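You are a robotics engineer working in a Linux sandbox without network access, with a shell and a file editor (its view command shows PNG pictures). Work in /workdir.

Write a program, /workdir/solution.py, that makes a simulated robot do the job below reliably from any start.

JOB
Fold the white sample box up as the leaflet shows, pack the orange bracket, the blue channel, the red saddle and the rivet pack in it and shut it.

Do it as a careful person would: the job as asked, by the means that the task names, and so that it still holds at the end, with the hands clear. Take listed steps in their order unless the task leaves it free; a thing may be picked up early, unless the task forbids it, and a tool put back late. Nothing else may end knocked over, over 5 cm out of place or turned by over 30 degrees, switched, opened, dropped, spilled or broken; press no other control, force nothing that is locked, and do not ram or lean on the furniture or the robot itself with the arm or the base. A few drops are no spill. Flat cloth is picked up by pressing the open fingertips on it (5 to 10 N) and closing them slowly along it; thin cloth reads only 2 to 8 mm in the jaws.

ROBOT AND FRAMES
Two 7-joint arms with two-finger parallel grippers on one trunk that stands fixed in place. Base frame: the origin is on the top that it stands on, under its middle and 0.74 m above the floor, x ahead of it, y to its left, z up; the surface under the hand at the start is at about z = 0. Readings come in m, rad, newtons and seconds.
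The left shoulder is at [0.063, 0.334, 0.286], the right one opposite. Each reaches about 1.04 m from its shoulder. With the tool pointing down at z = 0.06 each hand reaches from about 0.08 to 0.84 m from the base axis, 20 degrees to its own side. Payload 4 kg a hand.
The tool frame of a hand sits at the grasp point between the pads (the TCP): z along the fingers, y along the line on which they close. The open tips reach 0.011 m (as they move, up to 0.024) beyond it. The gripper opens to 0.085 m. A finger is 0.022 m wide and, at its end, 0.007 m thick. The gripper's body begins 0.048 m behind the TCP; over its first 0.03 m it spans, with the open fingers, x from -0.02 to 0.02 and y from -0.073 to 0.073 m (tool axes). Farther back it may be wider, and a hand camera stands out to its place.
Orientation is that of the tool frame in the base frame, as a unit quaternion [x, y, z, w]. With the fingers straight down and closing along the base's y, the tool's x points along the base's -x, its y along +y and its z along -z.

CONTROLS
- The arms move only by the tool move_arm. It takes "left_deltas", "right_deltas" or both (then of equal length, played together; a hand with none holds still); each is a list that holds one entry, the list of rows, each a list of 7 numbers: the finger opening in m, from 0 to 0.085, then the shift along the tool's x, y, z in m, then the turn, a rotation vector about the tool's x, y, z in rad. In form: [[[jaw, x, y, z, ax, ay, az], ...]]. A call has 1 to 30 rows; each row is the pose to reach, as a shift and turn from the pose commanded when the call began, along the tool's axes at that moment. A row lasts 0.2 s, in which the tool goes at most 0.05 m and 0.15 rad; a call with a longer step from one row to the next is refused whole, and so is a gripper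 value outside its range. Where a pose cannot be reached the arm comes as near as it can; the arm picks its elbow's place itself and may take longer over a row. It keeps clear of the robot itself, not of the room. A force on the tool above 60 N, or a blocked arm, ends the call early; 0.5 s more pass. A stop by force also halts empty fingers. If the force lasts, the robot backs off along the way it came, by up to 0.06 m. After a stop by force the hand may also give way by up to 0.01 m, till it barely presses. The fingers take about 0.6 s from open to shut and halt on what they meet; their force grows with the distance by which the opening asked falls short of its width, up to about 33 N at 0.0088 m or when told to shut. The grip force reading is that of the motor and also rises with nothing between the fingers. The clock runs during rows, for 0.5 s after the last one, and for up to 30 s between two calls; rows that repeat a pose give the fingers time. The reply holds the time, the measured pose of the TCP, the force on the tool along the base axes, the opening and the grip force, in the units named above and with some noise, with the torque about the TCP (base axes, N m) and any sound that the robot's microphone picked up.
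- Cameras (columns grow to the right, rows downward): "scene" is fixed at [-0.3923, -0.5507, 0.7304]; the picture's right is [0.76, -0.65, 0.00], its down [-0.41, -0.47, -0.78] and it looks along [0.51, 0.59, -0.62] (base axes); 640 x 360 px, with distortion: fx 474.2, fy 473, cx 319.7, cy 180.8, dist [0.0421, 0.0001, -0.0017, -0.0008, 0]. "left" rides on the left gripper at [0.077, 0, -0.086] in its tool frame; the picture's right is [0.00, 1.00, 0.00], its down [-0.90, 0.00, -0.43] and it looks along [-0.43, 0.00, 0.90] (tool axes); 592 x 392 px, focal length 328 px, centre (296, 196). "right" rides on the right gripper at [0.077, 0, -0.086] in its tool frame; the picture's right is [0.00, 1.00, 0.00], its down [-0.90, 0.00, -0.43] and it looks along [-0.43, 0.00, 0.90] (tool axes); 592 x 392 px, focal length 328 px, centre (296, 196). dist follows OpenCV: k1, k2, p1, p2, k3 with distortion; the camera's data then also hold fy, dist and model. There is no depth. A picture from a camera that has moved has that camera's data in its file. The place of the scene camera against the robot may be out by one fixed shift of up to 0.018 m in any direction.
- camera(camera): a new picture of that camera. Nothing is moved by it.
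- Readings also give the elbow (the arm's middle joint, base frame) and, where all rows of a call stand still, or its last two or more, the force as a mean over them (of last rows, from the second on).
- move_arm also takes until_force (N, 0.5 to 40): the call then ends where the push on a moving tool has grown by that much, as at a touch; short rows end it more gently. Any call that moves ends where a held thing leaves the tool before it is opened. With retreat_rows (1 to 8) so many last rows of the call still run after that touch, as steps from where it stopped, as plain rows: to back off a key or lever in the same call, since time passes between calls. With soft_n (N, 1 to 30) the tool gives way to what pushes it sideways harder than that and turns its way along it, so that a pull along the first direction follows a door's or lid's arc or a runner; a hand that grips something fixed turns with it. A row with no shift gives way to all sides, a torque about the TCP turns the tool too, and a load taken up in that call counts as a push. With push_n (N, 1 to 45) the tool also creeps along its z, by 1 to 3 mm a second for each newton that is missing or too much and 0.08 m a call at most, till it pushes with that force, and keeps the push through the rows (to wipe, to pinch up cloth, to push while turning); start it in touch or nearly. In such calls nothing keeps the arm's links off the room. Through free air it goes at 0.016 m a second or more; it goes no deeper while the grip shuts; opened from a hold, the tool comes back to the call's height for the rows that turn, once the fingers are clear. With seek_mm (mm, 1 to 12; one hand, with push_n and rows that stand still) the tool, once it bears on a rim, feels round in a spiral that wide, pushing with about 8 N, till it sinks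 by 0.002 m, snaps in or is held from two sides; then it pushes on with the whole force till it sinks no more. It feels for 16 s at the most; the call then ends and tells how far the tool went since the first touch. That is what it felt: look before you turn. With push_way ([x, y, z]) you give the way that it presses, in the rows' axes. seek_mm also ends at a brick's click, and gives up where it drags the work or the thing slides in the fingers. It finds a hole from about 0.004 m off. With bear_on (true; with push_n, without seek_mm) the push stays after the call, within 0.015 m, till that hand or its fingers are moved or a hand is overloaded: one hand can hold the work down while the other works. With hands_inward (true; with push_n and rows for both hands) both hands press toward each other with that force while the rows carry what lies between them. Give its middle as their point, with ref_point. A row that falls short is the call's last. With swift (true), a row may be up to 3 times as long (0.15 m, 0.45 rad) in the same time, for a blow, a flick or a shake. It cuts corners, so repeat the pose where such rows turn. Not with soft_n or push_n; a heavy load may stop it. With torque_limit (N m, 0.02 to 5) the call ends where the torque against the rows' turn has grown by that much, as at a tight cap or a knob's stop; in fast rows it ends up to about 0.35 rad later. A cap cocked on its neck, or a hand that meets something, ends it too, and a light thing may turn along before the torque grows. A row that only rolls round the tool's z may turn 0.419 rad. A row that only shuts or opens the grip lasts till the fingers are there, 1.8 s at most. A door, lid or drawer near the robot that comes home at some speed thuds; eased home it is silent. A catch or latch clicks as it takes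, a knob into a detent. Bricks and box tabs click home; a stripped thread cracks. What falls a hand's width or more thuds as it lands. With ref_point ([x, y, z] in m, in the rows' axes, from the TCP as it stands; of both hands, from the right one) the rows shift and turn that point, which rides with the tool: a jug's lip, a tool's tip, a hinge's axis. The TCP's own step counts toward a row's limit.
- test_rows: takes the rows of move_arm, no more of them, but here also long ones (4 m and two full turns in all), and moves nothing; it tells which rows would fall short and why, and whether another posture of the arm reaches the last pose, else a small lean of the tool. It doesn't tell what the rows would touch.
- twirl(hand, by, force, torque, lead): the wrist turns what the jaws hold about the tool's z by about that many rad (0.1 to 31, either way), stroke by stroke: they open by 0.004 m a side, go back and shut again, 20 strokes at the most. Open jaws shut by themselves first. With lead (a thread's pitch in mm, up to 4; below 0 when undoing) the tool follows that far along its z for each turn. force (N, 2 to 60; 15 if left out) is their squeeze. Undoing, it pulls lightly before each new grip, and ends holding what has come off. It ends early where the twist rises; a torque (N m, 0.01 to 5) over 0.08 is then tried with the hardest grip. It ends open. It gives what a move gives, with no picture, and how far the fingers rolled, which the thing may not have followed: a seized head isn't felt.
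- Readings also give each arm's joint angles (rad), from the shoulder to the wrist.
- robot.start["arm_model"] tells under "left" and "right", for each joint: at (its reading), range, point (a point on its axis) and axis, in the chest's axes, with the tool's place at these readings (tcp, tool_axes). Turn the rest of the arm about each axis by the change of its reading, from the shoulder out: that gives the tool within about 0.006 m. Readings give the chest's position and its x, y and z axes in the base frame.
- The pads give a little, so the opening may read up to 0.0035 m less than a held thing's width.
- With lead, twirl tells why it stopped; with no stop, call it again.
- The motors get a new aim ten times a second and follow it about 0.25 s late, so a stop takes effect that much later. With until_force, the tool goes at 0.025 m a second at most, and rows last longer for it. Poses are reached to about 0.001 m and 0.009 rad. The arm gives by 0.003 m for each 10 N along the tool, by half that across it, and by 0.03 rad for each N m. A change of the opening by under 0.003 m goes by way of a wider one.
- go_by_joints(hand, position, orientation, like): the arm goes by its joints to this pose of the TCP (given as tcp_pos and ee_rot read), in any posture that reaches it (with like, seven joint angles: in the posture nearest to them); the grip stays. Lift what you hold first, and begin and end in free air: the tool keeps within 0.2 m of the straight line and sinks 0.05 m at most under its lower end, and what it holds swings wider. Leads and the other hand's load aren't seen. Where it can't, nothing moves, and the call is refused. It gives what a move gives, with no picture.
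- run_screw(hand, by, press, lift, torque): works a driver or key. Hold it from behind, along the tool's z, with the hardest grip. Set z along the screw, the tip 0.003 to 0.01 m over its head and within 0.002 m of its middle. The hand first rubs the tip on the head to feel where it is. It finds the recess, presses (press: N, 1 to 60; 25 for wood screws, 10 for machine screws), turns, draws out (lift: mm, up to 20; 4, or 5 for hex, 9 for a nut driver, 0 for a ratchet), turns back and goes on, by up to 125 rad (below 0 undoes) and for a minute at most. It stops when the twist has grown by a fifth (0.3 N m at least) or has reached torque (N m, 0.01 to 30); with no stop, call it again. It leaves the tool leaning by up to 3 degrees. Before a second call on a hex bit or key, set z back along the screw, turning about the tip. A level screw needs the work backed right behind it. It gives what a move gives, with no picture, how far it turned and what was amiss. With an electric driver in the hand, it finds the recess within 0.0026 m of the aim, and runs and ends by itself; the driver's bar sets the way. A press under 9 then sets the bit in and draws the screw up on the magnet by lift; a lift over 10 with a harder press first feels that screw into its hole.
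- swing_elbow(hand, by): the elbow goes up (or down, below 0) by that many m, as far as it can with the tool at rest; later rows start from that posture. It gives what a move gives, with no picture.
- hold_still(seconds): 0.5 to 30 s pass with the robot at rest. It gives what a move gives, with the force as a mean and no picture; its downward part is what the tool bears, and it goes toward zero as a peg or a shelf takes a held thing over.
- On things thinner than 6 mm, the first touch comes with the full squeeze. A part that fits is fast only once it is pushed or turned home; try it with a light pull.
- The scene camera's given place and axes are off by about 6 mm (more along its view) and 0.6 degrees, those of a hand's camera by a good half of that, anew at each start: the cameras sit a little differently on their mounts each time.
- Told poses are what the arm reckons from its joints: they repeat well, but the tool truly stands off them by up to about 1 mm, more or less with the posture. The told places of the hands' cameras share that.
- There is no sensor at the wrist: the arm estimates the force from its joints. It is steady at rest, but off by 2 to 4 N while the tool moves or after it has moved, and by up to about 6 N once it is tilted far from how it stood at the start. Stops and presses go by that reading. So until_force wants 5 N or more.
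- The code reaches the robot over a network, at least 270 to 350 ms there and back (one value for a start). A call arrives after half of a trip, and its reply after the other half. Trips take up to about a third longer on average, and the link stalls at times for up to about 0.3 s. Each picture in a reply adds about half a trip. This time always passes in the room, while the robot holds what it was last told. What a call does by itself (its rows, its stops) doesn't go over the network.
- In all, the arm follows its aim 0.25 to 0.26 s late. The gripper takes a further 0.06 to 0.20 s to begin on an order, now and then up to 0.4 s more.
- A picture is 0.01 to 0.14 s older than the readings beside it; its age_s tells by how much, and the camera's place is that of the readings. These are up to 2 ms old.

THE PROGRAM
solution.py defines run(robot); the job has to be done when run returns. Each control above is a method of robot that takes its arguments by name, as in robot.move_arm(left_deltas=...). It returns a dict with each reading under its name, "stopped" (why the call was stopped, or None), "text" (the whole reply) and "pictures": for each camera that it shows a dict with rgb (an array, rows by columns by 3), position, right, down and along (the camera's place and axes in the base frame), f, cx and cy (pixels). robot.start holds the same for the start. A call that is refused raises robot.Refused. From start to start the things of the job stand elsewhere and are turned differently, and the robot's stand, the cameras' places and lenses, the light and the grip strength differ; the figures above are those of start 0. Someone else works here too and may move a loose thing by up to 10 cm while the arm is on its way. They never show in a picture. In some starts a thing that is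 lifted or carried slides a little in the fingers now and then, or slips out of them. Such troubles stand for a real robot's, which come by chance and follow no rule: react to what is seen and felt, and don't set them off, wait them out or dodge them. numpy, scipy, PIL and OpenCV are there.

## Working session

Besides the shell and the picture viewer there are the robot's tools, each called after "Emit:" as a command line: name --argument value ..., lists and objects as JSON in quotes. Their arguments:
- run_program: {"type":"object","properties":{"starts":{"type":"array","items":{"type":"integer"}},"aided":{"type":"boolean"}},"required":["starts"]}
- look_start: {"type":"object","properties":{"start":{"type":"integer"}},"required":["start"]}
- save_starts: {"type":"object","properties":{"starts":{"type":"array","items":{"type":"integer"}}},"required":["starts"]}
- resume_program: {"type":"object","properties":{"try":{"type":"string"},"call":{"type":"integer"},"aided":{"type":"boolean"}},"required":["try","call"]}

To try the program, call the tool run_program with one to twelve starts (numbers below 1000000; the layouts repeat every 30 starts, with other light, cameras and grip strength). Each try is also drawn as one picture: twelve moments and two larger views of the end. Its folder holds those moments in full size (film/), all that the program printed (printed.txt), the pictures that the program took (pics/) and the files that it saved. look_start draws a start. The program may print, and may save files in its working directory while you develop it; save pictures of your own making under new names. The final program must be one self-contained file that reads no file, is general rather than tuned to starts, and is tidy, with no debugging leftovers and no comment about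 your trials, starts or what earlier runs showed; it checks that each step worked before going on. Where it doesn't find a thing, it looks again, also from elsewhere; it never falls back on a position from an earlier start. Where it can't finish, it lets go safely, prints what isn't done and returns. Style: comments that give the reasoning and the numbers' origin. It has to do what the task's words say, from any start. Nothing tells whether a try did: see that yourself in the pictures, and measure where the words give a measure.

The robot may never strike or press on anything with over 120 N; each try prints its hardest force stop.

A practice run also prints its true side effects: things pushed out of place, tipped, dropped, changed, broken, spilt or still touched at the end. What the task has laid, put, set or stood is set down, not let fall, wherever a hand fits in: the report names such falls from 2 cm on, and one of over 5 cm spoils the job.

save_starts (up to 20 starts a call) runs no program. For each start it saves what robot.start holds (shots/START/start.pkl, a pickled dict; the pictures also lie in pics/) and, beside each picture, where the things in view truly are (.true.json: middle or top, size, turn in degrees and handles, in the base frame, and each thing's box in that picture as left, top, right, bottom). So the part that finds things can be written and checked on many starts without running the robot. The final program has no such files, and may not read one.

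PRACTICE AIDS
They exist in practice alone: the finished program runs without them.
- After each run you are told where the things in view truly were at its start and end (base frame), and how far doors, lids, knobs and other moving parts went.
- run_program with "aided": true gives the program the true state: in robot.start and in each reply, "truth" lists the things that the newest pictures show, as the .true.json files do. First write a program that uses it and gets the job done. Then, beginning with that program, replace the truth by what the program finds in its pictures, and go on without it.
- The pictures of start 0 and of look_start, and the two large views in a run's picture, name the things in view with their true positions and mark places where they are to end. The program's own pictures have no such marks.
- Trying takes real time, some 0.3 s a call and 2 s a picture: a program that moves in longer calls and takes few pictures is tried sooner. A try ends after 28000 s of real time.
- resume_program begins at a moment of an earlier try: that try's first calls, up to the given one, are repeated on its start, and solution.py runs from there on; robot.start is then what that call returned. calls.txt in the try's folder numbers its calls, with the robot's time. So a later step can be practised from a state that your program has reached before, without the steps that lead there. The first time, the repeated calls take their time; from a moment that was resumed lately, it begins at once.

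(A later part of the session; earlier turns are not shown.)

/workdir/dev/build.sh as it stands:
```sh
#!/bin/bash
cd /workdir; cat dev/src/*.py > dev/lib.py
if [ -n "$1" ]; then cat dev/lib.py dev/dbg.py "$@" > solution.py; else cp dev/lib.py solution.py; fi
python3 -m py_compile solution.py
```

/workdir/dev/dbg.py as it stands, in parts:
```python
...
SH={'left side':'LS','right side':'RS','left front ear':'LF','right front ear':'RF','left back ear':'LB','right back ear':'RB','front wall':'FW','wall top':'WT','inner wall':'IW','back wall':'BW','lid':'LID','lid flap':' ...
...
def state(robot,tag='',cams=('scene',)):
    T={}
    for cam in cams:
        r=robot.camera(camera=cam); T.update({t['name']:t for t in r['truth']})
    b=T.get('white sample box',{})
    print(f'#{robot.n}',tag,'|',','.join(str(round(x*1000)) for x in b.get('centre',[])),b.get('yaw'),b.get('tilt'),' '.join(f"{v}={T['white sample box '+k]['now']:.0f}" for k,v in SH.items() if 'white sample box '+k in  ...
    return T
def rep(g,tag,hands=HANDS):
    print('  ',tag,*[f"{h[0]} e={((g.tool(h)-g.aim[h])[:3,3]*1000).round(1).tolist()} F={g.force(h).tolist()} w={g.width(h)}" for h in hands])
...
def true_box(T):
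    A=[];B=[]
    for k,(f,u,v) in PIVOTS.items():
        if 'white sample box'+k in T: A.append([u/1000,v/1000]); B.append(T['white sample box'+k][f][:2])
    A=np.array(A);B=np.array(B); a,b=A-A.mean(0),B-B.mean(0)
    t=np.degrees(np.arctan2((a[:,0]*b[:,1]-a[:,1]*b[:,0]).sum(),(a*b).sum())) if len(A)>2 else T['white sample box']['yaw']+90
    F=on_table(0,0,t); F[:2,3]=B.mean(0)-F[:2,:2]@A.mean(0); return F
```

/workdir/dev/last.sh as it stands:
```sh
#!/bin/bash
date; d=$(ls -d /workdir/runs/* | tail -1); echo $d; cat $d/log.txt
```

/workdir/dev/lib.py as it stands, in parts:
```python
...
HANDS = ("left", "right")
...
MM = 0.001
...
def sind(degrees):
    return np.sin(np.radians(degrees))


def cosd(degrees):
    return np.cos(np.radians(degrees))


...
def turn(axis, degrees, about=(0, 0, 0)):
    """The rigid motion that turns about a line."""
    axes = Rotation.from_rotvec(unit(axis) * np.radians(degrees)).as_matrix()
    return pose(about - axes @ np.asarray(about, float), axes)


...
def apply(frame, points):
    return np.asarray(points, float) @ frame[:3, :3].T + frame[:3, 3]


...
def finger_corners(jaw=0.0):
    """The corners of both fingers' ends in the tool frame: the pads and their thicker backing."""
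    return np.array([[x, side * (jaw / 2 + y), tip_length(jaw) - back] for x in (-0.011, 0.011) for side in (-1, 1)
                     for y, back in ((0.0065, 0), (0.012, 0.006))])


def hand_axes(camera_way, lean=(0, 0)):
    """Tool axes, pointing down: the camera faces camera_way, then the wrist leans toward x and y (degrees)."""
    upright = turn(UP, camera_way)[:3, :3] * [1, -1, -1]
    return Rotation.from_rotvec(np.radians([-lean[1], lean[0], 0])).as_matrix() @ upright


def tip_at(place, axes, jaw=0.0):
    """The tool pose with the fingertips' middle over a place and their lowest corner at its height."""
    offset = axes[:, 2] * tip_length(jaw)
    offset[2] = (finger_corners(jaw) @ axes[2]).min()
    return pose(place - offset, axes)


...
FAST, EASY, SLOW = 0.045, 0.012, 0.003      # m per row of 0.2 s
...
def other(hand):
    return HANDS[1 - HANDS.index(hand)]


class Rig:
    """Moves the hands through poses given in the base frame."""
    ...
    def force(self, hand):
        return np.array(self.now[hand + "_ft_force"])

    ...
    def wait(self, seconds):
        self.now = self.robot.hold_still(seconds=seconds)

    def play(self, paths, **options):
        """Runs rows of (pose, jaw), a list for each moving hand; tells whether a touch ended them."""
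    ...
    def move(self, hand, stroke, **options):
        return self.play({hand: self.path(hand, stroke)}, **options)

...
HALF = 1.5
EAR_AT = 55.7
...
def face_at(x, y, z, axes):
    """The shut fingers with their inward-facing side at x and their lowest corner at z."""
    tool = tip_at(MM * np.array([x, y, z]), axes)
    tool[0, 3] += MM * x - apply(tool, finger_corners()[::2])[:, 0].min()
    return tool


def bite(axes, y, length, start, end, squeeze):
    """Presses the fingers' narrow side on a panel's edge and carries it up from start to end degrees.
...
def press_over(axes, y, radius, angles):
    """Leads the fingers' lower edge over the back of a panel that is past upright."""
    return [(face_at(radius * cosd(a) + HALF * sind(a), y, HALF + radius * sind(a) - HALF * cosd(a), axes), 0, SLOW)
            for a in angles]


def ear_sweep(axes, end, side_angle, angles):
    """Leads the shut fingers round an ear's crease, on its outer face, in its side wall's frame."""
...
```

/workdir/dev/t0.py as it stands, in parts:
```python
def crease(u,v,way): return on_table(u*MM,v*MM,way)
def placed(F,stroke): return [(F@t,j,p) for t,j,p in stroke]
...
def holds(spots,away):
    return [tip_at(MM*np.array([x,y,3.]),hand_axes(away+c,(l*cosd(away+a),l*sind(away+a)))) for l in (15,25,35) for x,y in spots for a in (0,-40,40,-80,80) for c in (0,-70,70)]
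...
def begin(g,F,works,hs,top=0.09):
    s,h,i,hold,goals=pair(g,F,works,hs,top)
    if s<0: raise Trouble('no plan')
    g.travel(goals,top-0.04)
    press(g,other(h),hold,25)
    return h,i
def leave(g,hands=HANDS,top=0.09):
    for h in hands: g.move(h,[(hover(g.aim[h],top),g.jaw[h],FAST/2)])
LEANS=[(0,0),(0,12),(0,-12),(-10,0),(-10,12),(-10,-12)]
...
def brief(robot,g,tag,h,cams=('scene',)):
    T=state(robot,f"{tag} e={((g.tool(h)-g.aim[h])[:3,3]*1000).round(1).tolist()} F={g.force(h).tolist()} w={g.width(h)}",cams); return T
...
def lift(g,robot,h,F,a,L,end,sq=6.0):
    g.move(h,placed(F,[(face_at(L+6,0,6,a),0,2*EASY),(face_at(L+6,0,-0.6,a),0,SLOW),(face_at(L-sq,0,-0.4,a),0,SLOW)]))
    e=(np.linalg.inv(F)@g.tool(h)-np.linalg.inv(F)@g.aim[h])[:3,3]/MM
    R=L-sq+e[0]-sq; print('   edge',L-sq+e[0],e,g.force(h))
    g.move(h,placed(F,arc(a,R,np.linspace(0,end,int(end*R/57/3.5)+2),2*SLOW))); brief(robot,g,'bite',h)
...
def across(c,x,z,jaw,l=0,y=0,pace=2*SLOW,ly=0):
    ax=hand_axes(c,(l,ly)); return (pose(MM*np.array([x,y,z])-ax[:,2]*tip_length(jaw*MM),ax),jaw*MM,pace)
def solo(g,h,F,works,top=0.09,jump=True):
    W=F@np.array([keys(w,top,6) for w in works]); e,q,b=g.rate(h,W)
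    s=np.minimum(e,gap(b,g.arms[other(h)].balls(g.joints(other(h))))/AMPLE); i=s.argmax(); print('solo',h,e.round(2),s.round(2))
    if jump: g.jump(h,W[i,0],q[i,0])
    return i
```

Emit:
resume_program --try "023_start3" --call 143 --aided true

```text
start 3: the program ran to its end; ended at 406 s after 15 calls; force stops 1, the hardest at 61 N; side effects: pk box is still touched; pk box inner is still touched; picture: runs/024_start3/film.png
truly, at the start (base frame, m): white sample box middle [0.256, -0.02, 0.002], turned 83.0 degrees; orange bracket middle [0.185, -0.377, 0.014], turned -85.0 degrees; white sample box inside top [0.254, -0.02, 0.003], turned 83.0 degrees; blue channel middle [0.055, -0.24, 0.012], turned -4.0 degrees; red saddle middle [0.157, 0.201, 0.012], turned -139.0 degrees; rivet pack middle [0.337, -0.237, 0.012], turned 158.0 degrees; white sample box inner wall middle [0.379, -0.036, 0.002], turned to 0.0 degrees (shut 90.0, open 0.0); white sample box wall top middle [0.357, -0.033, 0.002], turned to -0.0 degrees (shut 90.0, open 0.0); white sample box front wall middle [0.334, -0.03, 0.002], turned to -0.0 degrees (shut 90.0, open 0.0); white sample box right front ear middle [0.35, 0.085, 0.002], turned to 0.0 degrees (shut 90.0, open 0.0); white sample box left front ear middle [0.32, -0.145, 0.002], turned to 0.0 degrees (shut 90.0, open 0.0); white sample box right side middle [0.271, 0.095, 0.002], turned to 0.0 degrees (shut 90.0, open 0.0); white sample box left side middle [0.241, -0.135, 0.002], turned to 0.0 degrees (shut 90.0, open 0.0); white sample box back wall middle [0.178, -0.01, 0.002], turned to -0.0 degrees (shut 90.0, open 0.0); white sample box right back ear middle [0.193, 0.105, 0.002], turned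 to 0.0 degrees (shut 90.0, open 0.0); white sample box left back ear middle [0.163, -0.125, 0.002], turned to 0.0 degrees (shut 90.0, open 0.0)
truly, at the end (base frame, m): white sample box middle [0.256, -0.021, 0.002], turned 83.0 degrees; orange bracket middle [0.185, -0.377, 0.014], turned -85.0 degrees; blue channel middle [0.055, -0.24, 0.012], turned -4.0 degrees; red saddle middle [0.157, 0.201, 0.012], turned -139.0 degrees; rivet pack middle [0.337, -0.237, 0.012], turned 158.0 degrees; white sample box inner wall middle [0.288, -0.025, 0.046], turned to 25.5 degrees (shut 90.0, open 0.0); white sample box wall top middle [0.309, -0.028, 0.042], turned to 54.5 degrees (shut 90.0, open 0.0); white sample box back wall middle [0.178, -0.011, 0.002], turned to 0.1 degrees (shut 90.0, open 0.0); white sample box front wall middle [0.313, -0.028, 0.021], turned to 93.4 degrees (shut 90.0, open 0.0); white sample box left back ear middle [0.187, -0.091, 0.025], turned to 80.9 degrees (shut 90.0, open 0.0); white sample box right back ear middle [0.207, 0.064, 0.025], turned to 79.2 degrees (shut 90.0, open 0.0); white sample box right front ear middle [0.313, 0.05, 0.025], turned to 110.8 degrees (shut 90.0, open 0.0); white sample box left front ear middle [0.292, -0.104, 0.025], turned to 111.6 degrees (shut 90.0, open 0.0); white sample box left side middle [0.243, -0.12, 0.021], turned to 79.3 degrees (shut 90.0, open 0.0); white sample box lid middle [0.105, -0.002, 0.002], turned to -0.1 degrees (shut 90.0, open 0.0); white sample box right side middle [0.269, 0.078, 0.021], turned to 79.5 degrees (shut 90.0, open 0.0)
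truly, parts that move: white sample box inner wall turns from 90 (shut) to 0 (open) degrees: 0 at the start, 0 to 31.9 on the way, 25.5 at the end; white sample box wall top turns from 90 (shut) to 0 (open) degrees: -0 at the start, -0 to 65.7 on the way, 54.5 at the end; white sample box front wall turns from 90 (shut) to 0 (open) degrees: -0 at the start, -0 to 95.6 on the way, 93.4 at the end; white sample box right front ear turns from 90 (shut) to 0 (open) degrees: 0 at the start, 0 to 119.6 on the way, 110.8 at the end; white sample box left front ear turns from 90 (shut) to 0 (open) degrees: 0 at the start, 0 to 118.2 on the way, 111.6 at the end; white sample box right side turns from 90 (shut) to 0 (open) degrees: 0 at the start, 0 to 79.5 on the way, 79.5 at the end; white sample box left side turns from 90 (shut) to 0 (open) degrees: 0 at the start, 0 to 79.3 on the way, 79.3 at the end; white sample box back wall turns from 90 (shut) to 0 (open) degrees: -0 at the start, -0 to 0.3 on the way, 0.1 at the end
```

```bash
/workdir/dev/last.sh | grep -v -E "press"
```

```text
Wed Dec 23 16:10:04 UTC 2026
/workdir/runs/024_start3
#1  | 257,-21,1 83 0 LS=73 LF=83 RF=84 LB=81 RB=79 FW=44 WT=36 IW=1
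solo right [1.0, 1.0] [0.43, -0.39]
#6 (15,62,0) e=[-0.3,0.1,0.2] F=[3.0,-0.8,0.1] w=0.0 | 257,-21,1 83 0 LS=73 LF=83 RF=84 FW=70 WT=41 IW=2
#8 (-8,57,0) e=[-0.1,0.2,0.4] F=[5.8,-1.2,1.1] w=0.0 | 257,-21,1 83 0 LS=73 LF=101 RF=102 FW=90 WT=47 IW=3
#10 (-20,48,0) e=[3.3,-0.3,2.6] F=[7.4,-2.5,5.6] w=0.0 | 257,-21,1 83 0 LS=76 LF=115 RF=116 FW=95 WT=56 IW=7
#12 (-26,38,0) e=[7.5,-0.8,9.6] F=[9.9,-6.9,21.1] w=0.0 | 257,-21,1 83 0 LS=78 LF=117 RF=119 FW=96 WT=57 IW=14
#14 (-28,28,0) e=[9.0,-1.1,17.5] F=[11.8,-10.9,39.4] w=0.0 | 256,-21,1 83 0 LS=79 LF=118 RF=120 FW=95 WT=51 IW=32
   [15 move_arm] stopped in row 2 (right hand): the force on the tool passed its limit at 61 N (the readings are from after the stop); the commanded pose is now the measured one
Traceback (most recent call last):
  File "solution.py",line 421,in run
    try: test(robot)
         ~~~~^^^^^^^
  File "solution.py",line 532,in test
    g.move(h,placed(F,[s]))
    ~~~~~~^^^^^^^^^^^^^^^^^
  File "solution.py",line 268,in move
    return self.play({hand: self.path(hand,stroke)},**options)
           ~~~~~~~~~^^^^^^^^^^^^^^^^^^^^^^^^^^^^^^^^^^^^^^^^^^^^
  File "solution.py",line 243,in play
    raise Trouble(self.now["stopped"] or "a pose is out of reach")
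<run_path>.Trouble: stopped in row 2 (right hand): the force on the tool passed its limit at 61 N (the readings are from after the stop); the commanded pose is now the measured one
```

```bash
cd /workdir; cat > dev/t.py <<'E'
def test(robot):
    g=Rig(robot); B=true_box(state(robot)); h='right'
    for k in ('left back ear','right back ear'): SH.pop(k)
    F=B@crease(-59,0,180)
    crimp=lambda c:[across(c,52,75,36),across(c,52,40,36),across(c,44,38,18),across(c,38,35,4),across(c,38,35,0),across(c,40,25,0,-12)]
    c=(90,-90)[solo(g,h,F,[crimp(c) for c in (90,-90)],0.1)]
    for k,s in enumerate(crimp(c)):
        g.move(h,placed(F,[s]))
        if k>2: brief(robot,g,f'crimp {k}',h,[h])
    g.wait(2); g.move(h,placed(F,[across(c,33,39,0),across(c,33,40,20),across(c,33,85,30)])); brief(robot,g,'rest',h,[h])
    P=[(55,85,0),(55,64,0),(20,64,0),(0,60,0),(-12,52,0),(-20,42,0),(-24,32,0),(-27,22,0),(-27,13,0),(-24,9,0),(-20,8,0),(-16,8,0),(-12,8,0)]
    st=lambda c:[across(c,x,z,0,l+8*(z>30)) for x,z,l in P]
    c=(0,180)[solo(g,h,F,[st(c) for c in (0,180)],0.1)]
    for k,s in enumerate(st(c)):
        g.move(h,placed(F,[s]))
        if k>1: brief(robot,g,f'{P[k]}',h,['left'])
        if np.linalg.norm(g.force(h))>35: break
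    g.move(h,placed(F,[across(c,-28,P[k][1]+5,0),across(c,-28,70,0,8)])); brief(robot,g,'free',h,['left','scene'])
E
dev/build.sh dev/t0.py dev/t.py
```

```text
(no output)
```

Emit:
resume_program --try "022_start3" --call 123 --aided true

```text
start 3: the program ran to its end; ended at 409 s after 30 calls; force stops 0; side effects: pk box is still touched; pk box inner is still touched; picture: runs/025_start3/film.png
truly, at the start (base frame, m): white sample box middle [0.256, -0.02, 0.002], turned 83.0 degrees; orange bracket middle [0.185, -0.377, 0.014], turned -85.0 degrees; white sample box inside top [0.254, -0.02, 0.003], turned 83.0 degrees; blue channel middle [0.055, -0.24, 0.012], turned -4.0 degrees; red saddle middle [0.157, 0.201, 0.012], turned -139.0 degrees; rivet pack middle [0.337, -0.237, 0.012], turned 158.0 degrees; white sample box inner wall middle [0.379, -0.036, 0.002], turned to 0.0 degrees (shut 90.0, open 0.0); white sample box wall top middle [0.357, -0.033, 0.002], turned to -0.0 degrees (shut 90.0, open 0.0); white sample box front wall middle [0.334, -0.03, 0.002], turned to -0.0 degrees (shut 90.0, open 0.0); white sample box right front ear middle [0.35, 0.085, 0.002], turned to 0.0 degrees (shut 90.0, open 0.0); white sample box left front ear middle [0.32, -0.145, 0.002], turned to 0.0 degrees (shut 90.0, open 0.0); white sample box right side middle [0.271, 0.095, 0.002], turned to 0.0 degrees (shut 90.0, open 0.0); white sample box left side middle [0.241, -0.135, 0.002], turned to 0.0 degrees (shut 90.0, open 0.0); white sample box back wall middle [0.178, -0.01, 0.002], turned to -0.0 degrees (shut 90.0, open 0.0); white sample box right back ear middle [0.193, 0.105, 0.002], turned to 0.0 degrees (shut 90.0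, open 0.0); white sample box left back ear middle [0.163, -0.125, 0.002], turned to 0.0 degrees (shut 90.0, open 0.0)
truly, at the end (base frame, m): white sample box middle [0.256, -0.021, 0.001], turned 83.0 degrees; orange bracket middle [0.185, -0.377, 0.014], turned -85.0 degrees; blue channel middle [0.055, -0.24, 0.012], turned -4.0 degrees; red saddle middle [0.157, 0.201, 0.012], turned -139.0 degrees; rivet pack middle [0.337, -0.237, 0.012], turned 158.0 degrees; white sample box inner wall middle [0.303, -0.027, 0.059], turned to 47.6 degrees (shut 90.0, open 0.0); white sample box back wall middle [0.178, -0.011, 0.002], turned to 0.2 degrees (shut 90.0, open 0.0); white sample box wall top middle [0.319, -0.029, 0.044], turned to 11.4 degrees (shut 90.0, open 0.0); white sample box left back ear middle [0.187, -0.093, 0.026], turned to 80.9 degrees (shut 90.0, open 0.0); white sample box front wall middle [0.317, -0.029, 0.021], turned to 83.8 degrees (shut 90.0, open 0.0); white sample box right back ear middle [0.207, 0.067, 0.026], turned to 79.2 degrees (shut 90.0, open 0.0); white sample box left side middle [0.243, -0.122, 0.02], turned to 74.2 degrees (shut 90.0, open 0.0); white sample box right front ear middle [0.322, 0.05, 0.027], turned to 87.4 degrees (shut 90.0, open 0.0); white sample box left front ear middle [0.303, -0.106, 0.027], turned to 87.4 degrees (shut 90.0, open 0.0); white sample box lid middle [0.105, -0.002, 0.002], turned to -0.2 degrees (shut 90.0, open 0.0); white sample box right side middle [0.269, 0.08, 0.02], turned to 74.2 degrees (shut 90.0, open 0.0)
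truly, parts that move: white sample box inner wall turns from 90 (shut) to 0 (open) degrees: 0 at the start, 0 to 66.4 on the way, 47.6 at the end; white sample box wall top turns from 90 (shut) to 0 (open) degrees: -0 at the start, -0 to 19.4 on the way, 11.4 at the end; white sample box front wall turns from 90 (shut) to 0 (open) degrees: -0 at the start, -0 to 92.9 on the way, 83.8 at the end; white sample box right front ear turns from 90 (shut) to 0 (open) degrees: 0 at the start, 0 to 98.2 on the way, 87.4 at the end; white sample box left front ear turns from 90 (shut) to 0 (open) degrees: 0 at the start, 0 to 98.9 on the way, 87.4 at the end; white sample box right side turns from 90 (shut) to 0 (open) degrees: 0 at the start, 0 to 74.2 on the way, 74.2 at the end; white sample box left side turns from 90 (shut) to 0 (open) degrees: 0 at the start, 0 to 74.2 on the way, 74.2 at the end; white sample box back wall turns from 90 (shut) to 0 (open) degrees: -0 at the start, -0 to 0.2 on the way, 0.2 at the end
```

```bash
/workdir/dev/last.sh | grep -v -E "press"
```

```text
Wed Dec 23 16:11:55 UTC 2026
/workdir/runs/025_start3
#1  | 256,-21,1 83 0 LS=73 RS=71 LF=83 LB=81 RB=79 FW=46 WT=1 IW=1
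solo right [1.0, 0.99] [1.0, 0.63]
#7 crimp 3 e=[2.1,-0.2,4.4] F=[3.6,-3.9,7.9] w=0.006 | 256,-21,1 83 0 LS=73 LF=83 RF=84 FW=34 WT=16 IW=32
#9 crimp 4 e=[1.9,0.2,3.4] F=[3.1,-2.2,7.1] w=0.0048 | 256,-21,1 83 0 LS=73 LF=83 RF=84 FW=33 WT=16 IW=36
#11 crimp 5 e=[-0.1,0.8,1.9] F=[2.1,-1.3,4.5] w=0.0033 | 256,-21,1 83 0 LS=73 LF=83 RF=84 FW=26 WT=14 IW=61
#14 rest e=[0.3,0.4,0.4] F=[0.3,-0.3,0.2] w=0.03 | 256,-21,1 83 0 LS=73 LF=83 RF=84 FW=45 WT=6 IW=32
solo right [1.0, 1.0] [0.55, -0.26]
#19 (20,64,0) e=[0.3,0.4,0.1] F=[3.0,-0.9,1.2] w=0.0 | 256,-21,1 83 0 LS=73 LF=83 RF=84 FW=69 WT=7 IW=36
#21 (0,60,0) e=[-0.7,-0.3,0.6] F=[4.6,-2.0,2.5] w=0.0 | 256,-21,1 83 0 LS=73 LF=88 RF=88 FW=85 WT=10 IW=43
#23 (-12,52,0) e=[0.8,-0.2,2.3] F=[4.2,-0.1,5.0] w=0.0 | 256,-21,1 83 0 LS=73 LF=96 RF=95 FW=92 WT=13 IW=53
#25 (-20,42,0) e=[6.9,-0.9,7.3] F=[9.3,-6.0,15.2] w=0.0 | 256,-21,1 83 0 LS=73 LF=96 RF=95 FW=92 WT=14 IW=66
#27 (-24,32,0) e=[9.3,-1.3,16.5] F=[11.3,-10.8,34.8] w=0.0 | 256,-21,1 83 0 LS=74 LF=99 RF=98 FW=93 WT=19 IW=62
#30 free e=[0.3,0.3,0.8] F=[1.0,-0.9,0.4] w=0.0 | 256,-21,1 83 0 LS=74 LF=87 RF=87 FW=84 WT=11 IW=48
```

```bash
cd /workdir; cat > dev/t.py <<'E'
def test(robot):
    g=Rig(robot); B=true_box(state(robot)); h='right'
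    for k in ('left back ear','right back ear'): SH.pop(k)
    F=B@crease(-59,0,180)
    P=[(42,84,12),(33,69,12),(22,68,12),(10,64,12),(-2,59,8),(-13,51,4),(-21,42,0),(-25,33,0),(-27,26,0),(-26,18,0),(-23,11,0),(-19,8,0),(-14,8,0),(-9,8,0)]
    st=lambda c:[across(c,x,z,0,l) for x,z,l in P]
    c=(0,180)[solo(g,h,F,[st(c) for c in (0,180)],0.1)]
    for k,s in enumerate(st(c)):
        g.move(h,placed(F,[s]))
        if k>0: brief(robot,g,f'{P[k]}',h,['left'])
        if np.linalg.norm(g.force(h))>40: break
    g.move(h,placed(F,[across(c,-28,P[k][1]+5,0),across(c,-28,70,0,8),across(c,10,85,0,8)])); brief(robot,g,'free',h,['left','scene'])
E
dev/build.sh dev/t0.py dev/t.py;  sed -n 135,138p runs/025_start3/calls.txt
```

```text
135 381.0 s hold_still
136 384.8 s move_arm
137 385.1 s camera
138 390.3 s go_by_joints
```

Emit:
resume_program --try "025_start3" --call 136 --aided true

```text
start 3: the program ran to its end; ended at 413 s after 22 calls; force stops 0; side effects: pk box is still touched; picture: runs/026_start3/film.png
truly, at the start (base frame, m): white sample box middle [0.256, -0.02, 0.002], turned 83.0 degrees; orange bracket middle [0.185, -0.377, 0.014], turned -85.0 degrees; white sample box inside top [0.254, -0.02, 0.003], turned 83.0 degrees; blue channel middle [0.055, -0.24, 0.012], turned -4.0 degrees; red saddle middle [0.157, 0.201, 0.012], turned -139.0 degrees; rivet pack middle [0.337, -0.237, 0.012], turned 158.0 degrees; white sample box inner wall middle [0.379, -0.036, 0.002], turned to 0.0 degrees (shut 90.0, open 0.0); white sample box wall top middle [0.357, -0.033, 0.002], turned to -0.0 degrees (shut 90.0, open 0.0); white sample box front wall middle [0.334, -0.03, 0.002], turned to -0.0 degrees (shut 90.0, open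 0.0); white sample box right front ear middle [0.35, 0.085, 0.002], turned to 0.0 degrees (shut 90.0, open 0.0); white sample box left front ear middle [0.32, -0.145, 0.002], turned to 0.0 degrees (shut 90.0, open 0.0); white sample box right side middle [0.271, 0.095, 0.002], turned to 0.0 degrees (shut 90.0, open 0.0); white sample box left side middle [0.241, -0.135, 0.002], turned to 0.0 degrees (shut 90.0, open 0.0); white sample box back wall middle [0.178, -0.01, 0.002], turned to -0.0 degrees (shut 90.0, open 0.0); white sample box right back ear middle [0.193, 0.105, 0.002], turned to 0.0 degrees (shut 90.0, open 0.0); white sample box left back ear middle [0.163, -0.125, 0.002], turned to 0.0 degrees (shut 90.0, open 0.0)
truly, at the end (base frame, m): white sample box middle [0.257, -0.021, 0.001], turned 83.0 degrees; orange bracket middle [0.185, -0.377, 0.014], turned -85.0 degrees; white sample box inside top [0.255, -0.021, 0.003], turned 83.0 degrees; blue channel middle [0.055, -0.24, 0.012], turned -4.0 degrees; red saddle middle [0.157, 0.201, 0.012], turned -139.0 degrees; rivet pack middle [0.337, -0.237, 0.012], turned 158.0 degrees; white sample box back wall middle [0.179, -0.011, 0.002], turned to 0.2 degrees (shut 90.0, open 0.0); white sample box inner wall middle [0.34, -0.031, 0.055], turned to 53.8 degrees (shut 90.0, open 0.0); white sample box left back ear middle [0.188, -0.093, 0.025], turned to 80.8 degrees (shut 90.0, open 0.0); white sample box wall top middle [0.343, -0.032, 0.034], turned to 5.1 degrees (shut 90.0, open 0.0); white sample box right back ear middle [0.208, 0.066, 0.026], turned to 79.2 degrees (shut 90.0, open 0.0); white sample box front wall middle [0.329, -0.03, 0.016], turned to 48.4 degrees (shut 90.0, open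 0.0); white sample box left side middle [0.244, -0.121, 0.021], turned to 76.3 degrees (shut 90.0, open 0.0); white sample box lid middle [0.106, -0.002, 0.002], turned to -0.2 degrees (shut 90.0, open 0.0); white sample box right front ear middle [0.325, 0.049, 0.026], turned to 83.9 degrees (shut 90.0, open 0.0); white sample box left front ear middle [0.305, -0.106, 0.026], turned to 83.1 degrees (shut 90.0, open 0.0)
truly, parts that move: white sample box inner wall turns from 90 (shut) to 0 (open) degrees: 0 at the start, 0 to 93.3 on the way, 53.8 at the end; white sample box wall top turns from 90 (shut) to 0 (open) degrees: -0 at the start, -0 to 16.4 on the way, 5.1 at the end; white sample box front wall turns from 90 (shut) to 0 (open) degrees: -0 at the start, -0 to 79.4 on the way, 48.4 at the end; white sample box right front ear turns from 90 (shut) to 0 (open) degrees: 0 at the start, 0 to 122.8 on the way, 83.9 at the end; white sample box left front ear turns from 90 (shut) to 0 (open) degrees: 0 at the start, 0 to 118.2 on the way, 83.1 at the end; white sample box right side turns from 90 (shut) to 0 (open) degrees: 0 at the start, 0 to 71.2 on the way, 71.2 at the end; white sample box left side turns from 90 (shut) to 0 (open) degrees: 0 at the start, 0 to 79.7 on the way, 76.3 at the end; white sample box back wall turns from 90 (shut) to 0 (open) degrees: -0 at the start, -0 to 0.2 on the way, 0.2 at the end
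```

```bash
/workdir/dev/last.sh | grep -v -E "press"
```

```text
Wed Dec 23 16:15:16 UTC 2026
/workdir/runs/026_start3
#1  | 256,-21,1 83 0 LS=73 LF=83 RF=84 LB=81 RB=79 FW=45 WT=6 IW=32
solo right [1.0, 1.0] [0.62, -0.23]
#5 (33,69,12) e=[1.3,-0.3,1.2] F=[2.8,-0.9,3.1] w=0.0 | 256,-21,1 83 0 LS=73 LF=83 RF=84 FW=43 WT=6 IW=36
#7 (22,68,12) e=[1.4,-0.0,1.9] F=[4.0,-0.9,3.2] w=0.0 | 256,-21,1 83 0 LS=73 LF=83 RF=84 FW=42 WT=10 IW=49
#9 (10,64,12) e=[0.8,0.0,2.6] F=[4.0,-0.8,4.9] w=0.0 | 256,-21,1 83 0 LS=73 LF=83 RF=84 FW=43 WT=14 IW=64
#11 (-2,59,8) e=[0.2,0.0,2.0] F=[1.4,-0.9,4.2] w=0.0 | 256,-21,1 83 0 LS=73 LF=83 RF=84 FW=48 WT=14 IW=78
#13 (-13,51,4) e=[-0.1,0.1,1.8] F=[2.2,-1.5,4.0] w=0.0 | 256,-21,1 83 0 LS=73 LF=83 RF=84 FW=55 WT=14 IW=92
#15 (-21,42,0) e=[-1.5,0.3,7.8] F=[-2.7,-4.3,18.5] w=0.0 | 256,-21,1 83 0 LS=73 LF=97 RF=100 FW=66 WT=14 IW=92
#17 (-25,33,0) e=[-3.3,0.6,13.9] F=[-9.3,-5.3,33.8] w=0.0 | 257,-21,1 83 0 LS=76 LF=109 RF=113 FW=74 WT=13 IW=93
#19 (-27,26,0) e=[-5.6,1.0,18.3] F=[-13.5,-7.9,44.4] w=0.0 | 257,-21,1 83 0 LS=80 LF=118 RF=123 FW=79 WT=13 IW=93
#22 free e=[0.3,0.5,0.6] F=[0.4,-0.2,-0.6] w=0.0 | 257,-21,1 83 0 LS=76 LF=83 RF=84 FW=48 WT=5 IW=54
```

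```bash
cd /workdir
cat > dev/t.py <<'E'
def test(robot):
    g=Rig(robot); B=true_box(state(robot)); h='left'; rep(g,'')
    F=B@crease(0,-96.5,-90)
    a=[hand_axes(c,l) for l in [(0,0),(0,12),(0,-12),(-12,0),(12,0)] for c in range(0,360,45)][18]
    an=np.linspace(-45,160,18); s0=placed(F,ear_sweep(a,1,85,an))
    for k in range(0,18,2):
        g.move(h,[(t,j,EASY) for t,j,p in s0[k:k+2]]); brief(robot,g,f'{an[k+1]:.0f}',h,[h])
E
dev/build.sh dev/t0.py dev/t.py
```

```text
(no output)
```

Emit:
resume_program --try "021_start3" --call 63 --aided true

```text
start 3: the program ran to its end; ended at 206 s after 19 calls; force stops 0; side effects: pk box is still touched; pk box right back ear is still touched; picture: runs/027_start3/film.png
truly, at the start (base frame, m): white sample box middle [0.256, -0.02, 0.002], turned 83.0 degrees; orange bracket middle [0.185, -0.377, 0.014], turned -85.0 degrees; white sample box inside top [0.254, -0.02, 0.003], turned 83.0 degrees; blue channel middle [0.055, -0.24, 0.012], turned -4.0 degrees; red saddle middle [0.157, 0.201, 0.012], turned -139.0 degrees; rivet pack middle [0.337, -0.237, 0.012], turned 158.0 degrees; white sample box inner wall middle [0.379, -0.036, 0.002], turned to 0.0 degrees (shut 90.0, open 0.0); white sample box wall top middle [0.357, -0.033, 0.002], turned to -0.0 degrees (shut 90.0, open 0.0); white sample box front wall middle [0.334, -0.03, 0.002], turned to -0.0 degrees (shut 90.0, open 0.0); white sample box right front ear middle [0.35, 0.085, 0.002], turned to 0.0 degrees (shut 90.0, open 0.0); white sample box left front ear middle [0.32, -0.145, 0.002], turned to 0.0 degrees (shut 90.0, open 0.0); white sample box right side middle [0.271, 0.095, 0.002], turned to 0.0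 degrees (shut 90.0, open 0.0); white sample box left side middle [0.241, -0.135, 0.002], turned to 0.0 degrees (shut 90.0, open 0.0); white sample box back wall middle [0.178, -0.01, 0.002], turned to -0.0 degrees (shut 90.0, open 0.0); white sample box right back ear middle [0.193, 0.105, 0.002], turned to 0.0 degrees (shut 90.0, open 0.0); white sample box left back ear middle [0.163, -0.125, 0.002], turned to 0.0 degrees (shut 90.0, open 0.0)
truly, at the end (base frame, m): white sample box middle [0.278, -0.042, 0.001], turned 74.0 degrees; orange bracket middle [0.185, -0.377, 0.014], turned -85.0 degrees; white sample box inside top [0.276, -0.041, 0.003], turned 74.0 degrees; blue channel middle [0.055, -0.24, 0.012], turned -4.0 degrees; red saddle middle [0.157, 0.201, 0.012], turned -139.0 degrees; rivet pack middle [0.337, -0.237, 0.012], turned 158.0 degrees; white sample box right back ear middle [0.251, 0.046, 0.023], turned to 104.0 degrees (shut 90.0, open 0.0); white sample box left back ear middle [0.201, -0.102, 0.025], turned to 86.6 degrees (shut 90.0, open 0.0); white sample box left side middle [0.25, -0.139, 0.021], turned to 76.6 degrees (shut 90.0, open 0.0); white sample box right side middle [0.305, 0.053, 0.021], turned to 83.7 degrees (shut 90.0, open 0.0); white sample box left front ear middle [0.312, -0.132, 0.026], turned to 84.0 degrees (shut 90.0, open 0.0); white sample box back wall middle [0.202, -0.02, 0.002], turned to 0.2 degrees (shut 90.0, open 0.0); white sample box front wall middle [0.354, -0.063, 0.002], turned to 1.0 degrees (shut 90.0, open 0.0); white sample box right lid wing middle [0.158, 0.103, 0.002], turned to 0.1 degrees (shut 90.0, open 0.0); white sample box wall top middle [0.375, -0.07, 0.002], turned to -0.0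 degrees (shut 90.0, open 0.0); white sample box lid middle [0.131, 0.0, 0.002], turned to 0.4 degrees (shut 90.0, open 0.0)
truly, parts that move: white sample box inner wall turns from 90 (shut) to 0 (open) degrees: 0 at the start, 0 to 0 on the way, -0 at the end; white sample box wall top turns from 90 (shut) to 0 (open) degrees: -0 at the start, -0 to -0 on the way, -0 at the end; white sample box front wall turns from 90 (shut) to 0 (open) degrees: -0 at the start, -0 to 2.3 on the way, 1 at the end; white sample box right front ear turns from 90 (shut) to 0 (open) degrees: 0 at the start, -5.2 to 0 on the way, -0.8 at the end; white sample box left front ear turns from 90 (shut) to 0 (open) degrees: 0 at the start, -16.2 to 149.5 on the way, 84 at the end; white sample box right side turns from 90 (shut) to 0 (open) degrees: 0 at the start, 0 to 136.8 on the way, 83.7 at the end; white sample box left side turns from 90 (shut) to 0 (open) degrees: 0 at the start, 0 to 141.7 on the way, 76.6 at the end; white sample box back wall turns from 90 (shut) to 0 (open) degrees: -0 at the start, -8.5 to 0.2 on the way, 0.2 at the end
```

```bash
/workdir/dev/last.sh | grep -v -E "press"
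```

```text
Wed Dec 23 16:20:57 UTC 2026
/workdir/runs/027_start3
#1  | 256,-21,2 83 0 LS=77 RS=79 LF=84 LB=87
    l e=[0.0,0.0,0.0] F=[1.2,-1.6,0.5] w=0.0 r e=[0.0,0.0,0.0] F=[0.8,-2.0,24.0] w=0.0
#3 -33 e=[0.3,0.0,0.6] F=[-0.1,-0.9,-0.4] w=0.0 | 256,-21,2 83 0 LS=77 RS=79 LF=84 LB=87
#5 -9 e=[0.6,-0.7,0.7] F=[-0.2,-0.8,0.0] w=0.0 | 256,-21,2 83 0 LS=77 RS=79 LF=84 LB=87
#7 15 e=[0.1,-0.1,0.2] F=[0.4,0.1,0.9] w=0.0 | 256,-21,2 83 0 LS=77 RS=91 LF=84 LB=87 RB=8
#9 39 e=[0.1,0.7,0.4] F=[0.5,3.6,1.6] w=0.0 | 256,-21,2 83 0 LS=77 RS=96 LF=84 LB=87 RB=25
#11 64 e=[-4.3,8.2,-0.0] F=[-4.7,13.9,2.0] w=0.0 | 256,-24,2 84 1 LS=77 RS=99 LF=84 LB=87 RB=31 BW=-3 LID=2
#13 88 e=[-9.7,13.4,0.0] F=[-15.2,21.3,9.3] w=0.0 | 260,-28,3 83 2 LS=77 RS=101 LF=84 LB=87 RB=39 FW=2 BW=-6 LID=5
#15 112 e=[-11.3,16.7,0.3] F=[-15.4,26.0,8.5] w=0.0 | 266,-32,4 81 2 LS=77 RS=101 LF=84 LB=87 RB=43 FW=2 BW=-8 LID=6
#17 136 e=[-10.7,14.8,0.3] F=[-16.4,23.9,8.3] w=0.0 | 275,-40,3 77 2 LS=77 RS=100 LF=84 LB=87 RB=45 FW=2 BW=-8 LID=6
#19 160 e=[-0.1,-1.1,0.7] F=[-1.7,-1.0,1.2] w=0.0 | 278,-42,1 74 0 LS=77 RS=84 LF=84 LB=87 RB=104 FW=1
```

```bash
cd /workdir; cat >> dev/t0.py <<'E'
def do_side(g,robot,B,s,wait,over=150):
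    F=B@crease(0,96.5*s,90*s)
    opts=[hand_axes(c,l) for l in LEANS[:3] for c in (0,180)]
    T=lambda a,x,z:(tip_at(MM*np.array([x,0,z]),a),0,2*SLOW)
    last=lambda a:bite(a,0,39,16,90,3)+press_over(a,0,32,np.linspace(90,125,5))+[T(a,39*cosd(over)+3,39*sind(over)+2.8-2.8)]
    h,i=begin(g,F,[last(o) for o in opts],holds([(-110,0)],180)); a=opts[i]
    lift(g,robot,h,F,a,39,55)
    st=last(a); g.move(h,placed(F,[(face_at(44,0,20,a),0,EASY)]+[(t,j,2*SLOW) for t,j,p in st])); g.wait(wait); brief(robot,g,'over',h,[other(h)])
    g.move(h,placed(F,[(face_at(-15,0,35,a),0,EASY),(face_at(20,0,35,a),0,EASY)]))
    leave(g,[h,other(h)])
    return true_box(state(robot,'side done'))
def ear_low(yaw,end,angles,side=82,r=36,h=5.5,tilt=(0,0)):
    wall=turn((0,-1,0),side,(0,0,HALF*MM)); out=[]
    for an in angles:
        ear=wall@turn((end,0,0),an,MM*np.array([0,end*EAR_AT,HALF]))
        p,inward=apply(ear,MM*np.array([h,end*(EAR_AT+r),0])),ear[:3,2]
        p[2]=max(p[2],0.007)
        ax=hand_axes(yaw+end*np.clip(an,-10,45),-7*inward[:2]+tilt)
        tool=tip_at(p,ax); tool[:3,3]-=inward*[1,1,0]*((apply(tool,finger_corners())-p)@inward).max()
        out.append((tool,0,EASY))
    return out
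def do_ear(g,robot,B,s,end,over,wait,trace=False):
    F=B@crease(0,96.5*s,90*s); an=np.linspace(-50,over,20)
    opts=[0,180]
    h,i=begin(g,F,[ear_low(o,end,an) for o in opts],holds([(-120,0),(-120,25),(-120,-25)],180)); a=opts[i]
    s0=placed(F,ear_low(a,end,an)); s0=[(s0[0][0],0,2*EASY)]+s0
    if trace:
        for a_,b_ in ((0,7),(7,9),(9,11)): g.move(h,s0[a_:b_]); brief(robot,g,f'{an[b_-2]:.0f}',h,[h])
        g.move(h,s0[11:])
    else: g.move(h,s0)
    g.wait(wait); brief(robot,g,f'ear over {over} {wait}',h,[other(h)])
    g.move(h,s0[:11:-1])
    leave(g,[h,other(h)])
    return true_box(state(robot,'ear done'))
def do_front(g,robot,B):
    F=B@crease(-59,0,180)
    opts=[hand_axes(c,l) for l in LEANS[:1] for c in (0,180)]
    work=lambda a:bite(a,0,83,0,24,6.5)+[(face_at(-30,0,50,a),0,SLOW)]
    h,i=begin(g,F,[work(a) for a in opts],holds([(-98,0)],180),top=0.11); a=opts[i]
    lift(g,robot,h,F,a,83.5,50,5.8)
    g.move(h,placed(F,[(face_at(90,0,15,a),0,EASY)]))
    g.move(h,placed(F,[(face_at(83*cosd(an)-2 if an<70 else 72*cosd(an),0,83*sind(an)-11,a),0,2*SLOW) for an in (20,30,40,50,60,75,90)])); g.wait(2); brief(robot,g,'90',h)
    g.move(h,placed(F,[(face_at(70,0,60,a),0,EASY),(face_at(70,0,100,a),0,EASY)])); brief(robot,g,'rest',h)
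    return h
def do_crimp(g,robot,B,h):
    F=B@crease(-59,0,180)
    crimp=lambda c:[across(c,52,75,36),across(c,52,40,36),across(c,44,38,18),across(c,38,35,4),across(c,38,35,0),across(c,40,25,0,-12)]
    c=(90,-90)[solo(g,h,F,[crimp(c) for c in (90,-90)],0.1)]
    g.move(h,placed(F,crimp(c))); brief(robot,g,f'crimp',h,[h])
    g.move(h,placed(F,[across(c,33,39,0),across(c,33,40,20),across(c,33,85,30)])); brief(robot,g,'rest',h,[h])
def do_push(g,robot,B,h,P,first=1,jump=True):
    F=B@crease(-59,0,180)
    st=lambda c:[across(c,x,z,0,l) for x,z,l in P]
    c=(0,180)[solo(g,h,F,[st(c) for c in (0,180)],0.1,jump)]
    g.move(h,placed(F,st(c)[:first]))
    for k in range(first,len(P)):
        g.move(h,placed(F,[st(c)[k]])); brief(robot,g,f'{P[k]}',h,[other(h)])
        if np.linalg.norm(g.force(h))>40: break
E
cat > dev/t.py <<'E'
def test(robot):
    g=Rig(robot); B=true_box(state(robot))
    g.play({h:[(g.aim[h],0)]*3 for h in HANDS})
    B=do_side(g,robot,B,-1,4,147)
    B=do_side(g,robot,B,1,4,151)
    for s,end,over,wait in ((1,1,158,2),(1,-1,160,2),(-1,1,160,2),(-1,-1,158,2)):
        B=do_ear(g,robot,B,s,end,over,wait,s==1)
    for k in ('left back ear','right back ear'): SH.pop(k)
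    h=do_front(g,robot,B); do_crimp(g,robot,B,h)
    do_push(g,robot,B,h,[(42,84,12),(33,69,12),(22,68,12),(10,64,12),(-2,59,8),(-13,51,4),(-21,42,0),(-25,33,0),(-27,26,0),(-26,18,0),(-23,11,0),(-19,8,0),(-14,8,0),(-9,8,0)],5)
E
dev/build.sh dev/t0.py dev/t.py
```

```text
(no output)
```

Emit:
run_program --starts '[3]' --aided true

```text
start 3: the program ran to its end; ended at 126 s after 49 calls; force stops 0; side effects: none; picture: runs/028_start3/film.png
truly, at the start (base frame, m): white sample box middle [0.256, -0.02, 0.002], turned 83.0 degrees; orange bracket middle [0.185, -0.377, 0.014], turned -85.0 degrees; white sample box inside top [0.254, -0.02, 0.003], turned 83.0 degrees; blue channel middle [0.055, -0.24, 0.012], turned -4.0 degrees; red saddle middle [0.157, 0.201, 0.012], turned -139.0 degrees; rivet pack middle [0.337, -0.237, 0.012], turned 158.0 degrees; white sample box inner wall middle [0.379, -0.036, 0.002], turned to 0.0 degrees (shut 90.0, open 0.0); white sample box wall top middle [0.357, -0.033, 0.002], turned to -0.0 degrees (shut 90.0, open 0.0); white sample box front wall middle [0.334, -0.03, 0.002], turned to -0.0 degrees (shut 90.0, open 0.0); white sample box right front ear middle [0.35, 0.085, 0.002], turned to 0.0 degrees (shut 90.0, open 0.0); white sample box left front ear middle [0.32, -0.145, 0.002], turned to 0.0 degrees (shut 90.0, open 0.0); white sample box right side middle [0.271, 0.095, 0.002], turned to 0.0 degrees (shut 90.0, open 0.0); white sample box left side middle [0.241, -0.135, 0.002], turned to 0.0 degrees (shut 90.0, open 0.0); white sample box back wall middle [0.178, -0.01, 0.002], turned to -0.0 degrees (shut 90.0, open 0.0); white sample box right back ear middle [0.193,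 0.105, 0.002], turned to 0.0 degrees (shut 90.0, open 0.0); white sample box left back ear middle [0.163, -0.125, 0.002], turned to 0.0 degrees (shut 90.0, open 0.0)
truly, at the end (base frame, m): white sample box middle [0.255, -0.021, 0.002], turned 82.0 degrees; orange bracket middle [0.185, -0.377, 0.014], turned -85.0 degrees; blue channel middle [0.055, -0.24, 0.012], turned -4.0 degrees; rivet pack middle [0.337, -0.237, 0.012], turned 158.0 degrees; white sample box left front ear middle [0.302, -0.104, 0.025], turned to 87.1 degrees (shut 90.0, open 0.0); white sample box right side middle [0.269, 0.082, 0.02], turned to 67.6 degrees (shut 90.0, open 0.0); white sample box back wall middle [0.177, -0.01, 0.002], turned to 0.1 degrees (shut 90.0, open 0.0); white sample box left side middle [0.242, -0.12, 0.021], turned to 78.7 degrees (shut 90.0, open 0.0); white sample box front wall middle [0.333, -0.031, 0.002], turned to 0.0 degrees (shut 90.0, open 0.0); white sample box wall top middle [0.356, -0.034, 0.002], turned to -0.0 degrees (shut 90.0, open 0.0); white sample box right back ear middle [0.193, 0.097, 0.018], turned to -12.5 degrees (shut 90.0, open 0.0); white sample box inner wall middle [0.378, -0.037, 0.002], turned to -0.0 degrees (shut 90.0, open 0.0); white sample box right front ear middle [0.348, 0.076, 0.018], turned to -11.8 degrees (shut 90.0, open 0.0); white sample box left back ear middle [0.165, -0.115, 0.019], turned to -14.1 degrees (shut 90.0, open 0.0); white sample box lid middle [0.104, -0.001, 0.002], turned to -0.1 degrees (shut 90.0, open 0.0); white sample box right lid wing middle [0.116, 0.105, 0.002], turned to -0.0 degrees (shut 90.0, open 0.0)
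truly, parts that move: white sample box inner wall turns from 90 (shut) to 0 (open) degrees: 0 at the start, 0 to 0 on the way, -0 at the end; white sample box wall top turns from 90 (shut) to 0 (open) degrees: -0 at the start, -0 to -0 on the way, -0 at the end; white sample box front wall turns from 90 (shut) to 0 (open) degrees: -0 at the start, -0 to -0 on the way, 0 at the end; white sample box right front ear turns from 90 (shut) to 0 (open) degrees: 0 at the start, -32.2 to 0 on the way, -11.8 at the end; white sample box left front ear turns from 90 (shut) to 0 (open) degrees: 0 at the start, -38.1 to 152.3 on the way, 87.1 at the end; white sample box right side turns from 90 (shut) to 0 (open) degrees: 0 at the start, 0 to 146.8 on the way, 67.6 at the end; white sample box left side turns from 90 (shut) to 0 (open) degrees: 0 at the start, 0 to 148.5 on the way, 78.7 at the end; white sample box back wall turns from 90 (shut) to 0 (open) degrees: -0 at the start, -0 to 0.2 on the way, 0.1 at the end
```

```bash
/workdir/dev/last.sh | grep -v -E "press|^pair"
```

```text
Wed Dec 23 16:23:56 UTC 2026
/workdir/runs/028_start3
#1  | 256,-20,2 83 0 
   edge 38.73 [5.7264, 0.2357, 0.3636] [1.7, 11.1, 2.9]
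#9 bite e=[0.3,7.9,1.1] F=[0.5,16.1,9.5] w=0.0 | 255,-21,1 83 0 RS=45
#13 over e=[0.2,-0.5,1.9] F=[-0.9,2.5,5.6] w=0.0 | 255,-23,1 83 0 RS=147 RF=-32 RB=-32
#17 side done | 255,-22,2 83 0 RS=68 RF=-12 RB=-12
   edge 38.68 [5.6827, -0.521, -0.1582] [1.2, -14.0, 1.7]
#24 bite e=[-2.0,-5.6,2.2] F=[-0.7,-14.8,7.9] w=0.0 | 255,-21,1 83 0 LS=49 RS=68 RF=-12 RB=-12
#28 over e=[0.5,-0.8,2.3] F=[0.1,-4.3,6.7] w=0.0 | 255,-20,1 82 0 LS=148 RS=68 LF=-38 RF=-12 LB=-38 RB=-12
#32 side done | 255,-21,2 82 0 LS=69 RS=68 LF=-14 RF=-12 LB=-14 RB=-12
#38 5 e=[-0.4,-0.7,-0.3] F=[0.2,-1.1,-0.7] w=0.0 | 255,-21,1 82 0 LS=83 RS=68 LF=4 RF=-12 LB=-14 RB=-12
#40 27 e=[0.2,0.1,0.0] F=[0.2,-1.6,-0.7] w=0.0 | 255,-21,1 82 0 LS=83 RS=68 LF=27 RF=-12 LB=-14 RB=-12
#42 49 e=[0.1,-0.1,-0.0] F=[1.3,-1.4,0.3] w=0.0 | 255,-21,1 82 0 LS=84 RS=68 LF=48 RF=-12 LB=-14 RB=-12
#45 ear over 158 2 e=[0.1,0.3,0.3] F=[1.5,0.8,-0.3] w=0.0 | 255,-21,1 82 0 LS=80 RS=68 LF=152 RF=-12 LB=-14 RB=-12
#49 ear done | 255,-21,2 82 0 LS=79 RS=68 LF=87 RF=-12 LB=-14 RB=-12
Traceback (most recent call last):
  File "solution.py",line 421,in run
    try: test(robot)
         ~~~~^^^^^^^
  File "solution.py",line 588,in test
    B=do_ear(g,robot,B,s,end,over,wait,s==1)
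  File "solution.py",line 548,in do_ear
    h,i=begin(g,F,[ear_low(o,end,an) for o in opts],holds([(-120,0),(-120,25),(-120,-25)],180)); a=opts[i]
        ~~~~~^^^^^^^^^^^^^^^^^^^^^^^^^^^^^^^^^^^^^^^^^^^^^^^^^^^^^^^^^^^^^^^^^^^^^^^^^^^^^^^^^^
  File "solution.py",line 462,in begin
    if s<0: raise Trouble('no plan')
            ^^^^^^^^^^^^^^^^^^^^^^^^
<run_path>.Trouble: no plan
```

```bash
cd /workdir; python3 - <<'E'
s=open('dev/t0.py').read()
i=s.rindex("    g.move(h,placed(F,[(face_at(-15,0,35,a),0,EASY),(face_at(20,0,35,a),0,EASY)]))")
s=s[:i]+s[i:].replace("[(face_at(-15,0,35,a),0,EASY),(face_at(20,0,35,a),0,EASY)]","[(t,j,2*SLOW) for t,j,p in press_over(a,0,30,np.linspace(142,65,8))]")
s=s.replace("""    wall=turn((0,-1,0),side,(0,0,HALF*MM)); out=[]
    for an in angles:
""","""    out=[]
    for an in angles:
        wall=turn((0,-1,0),np.interp(an,(70,130),(side,90)),(0,0,HALF*MM))
""")
s=s.replace("yaw+end*np.clip(an,-10,45)","yaw+end*15").replace("    opts=[0,180]\n","    opts=[0,180,30,-30,150,210,90,-90]\n")
s=s.replace("    g.move(h,s0[:11:-1])","    g.move(h,placed(F,ear_low(a,end,np.linspace(over,65,9),90)))")
open('dev/t0.py','w').write(s)
E
dev/build.sh dev/t0.py dev/t.py
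```

```text
(no output)
```

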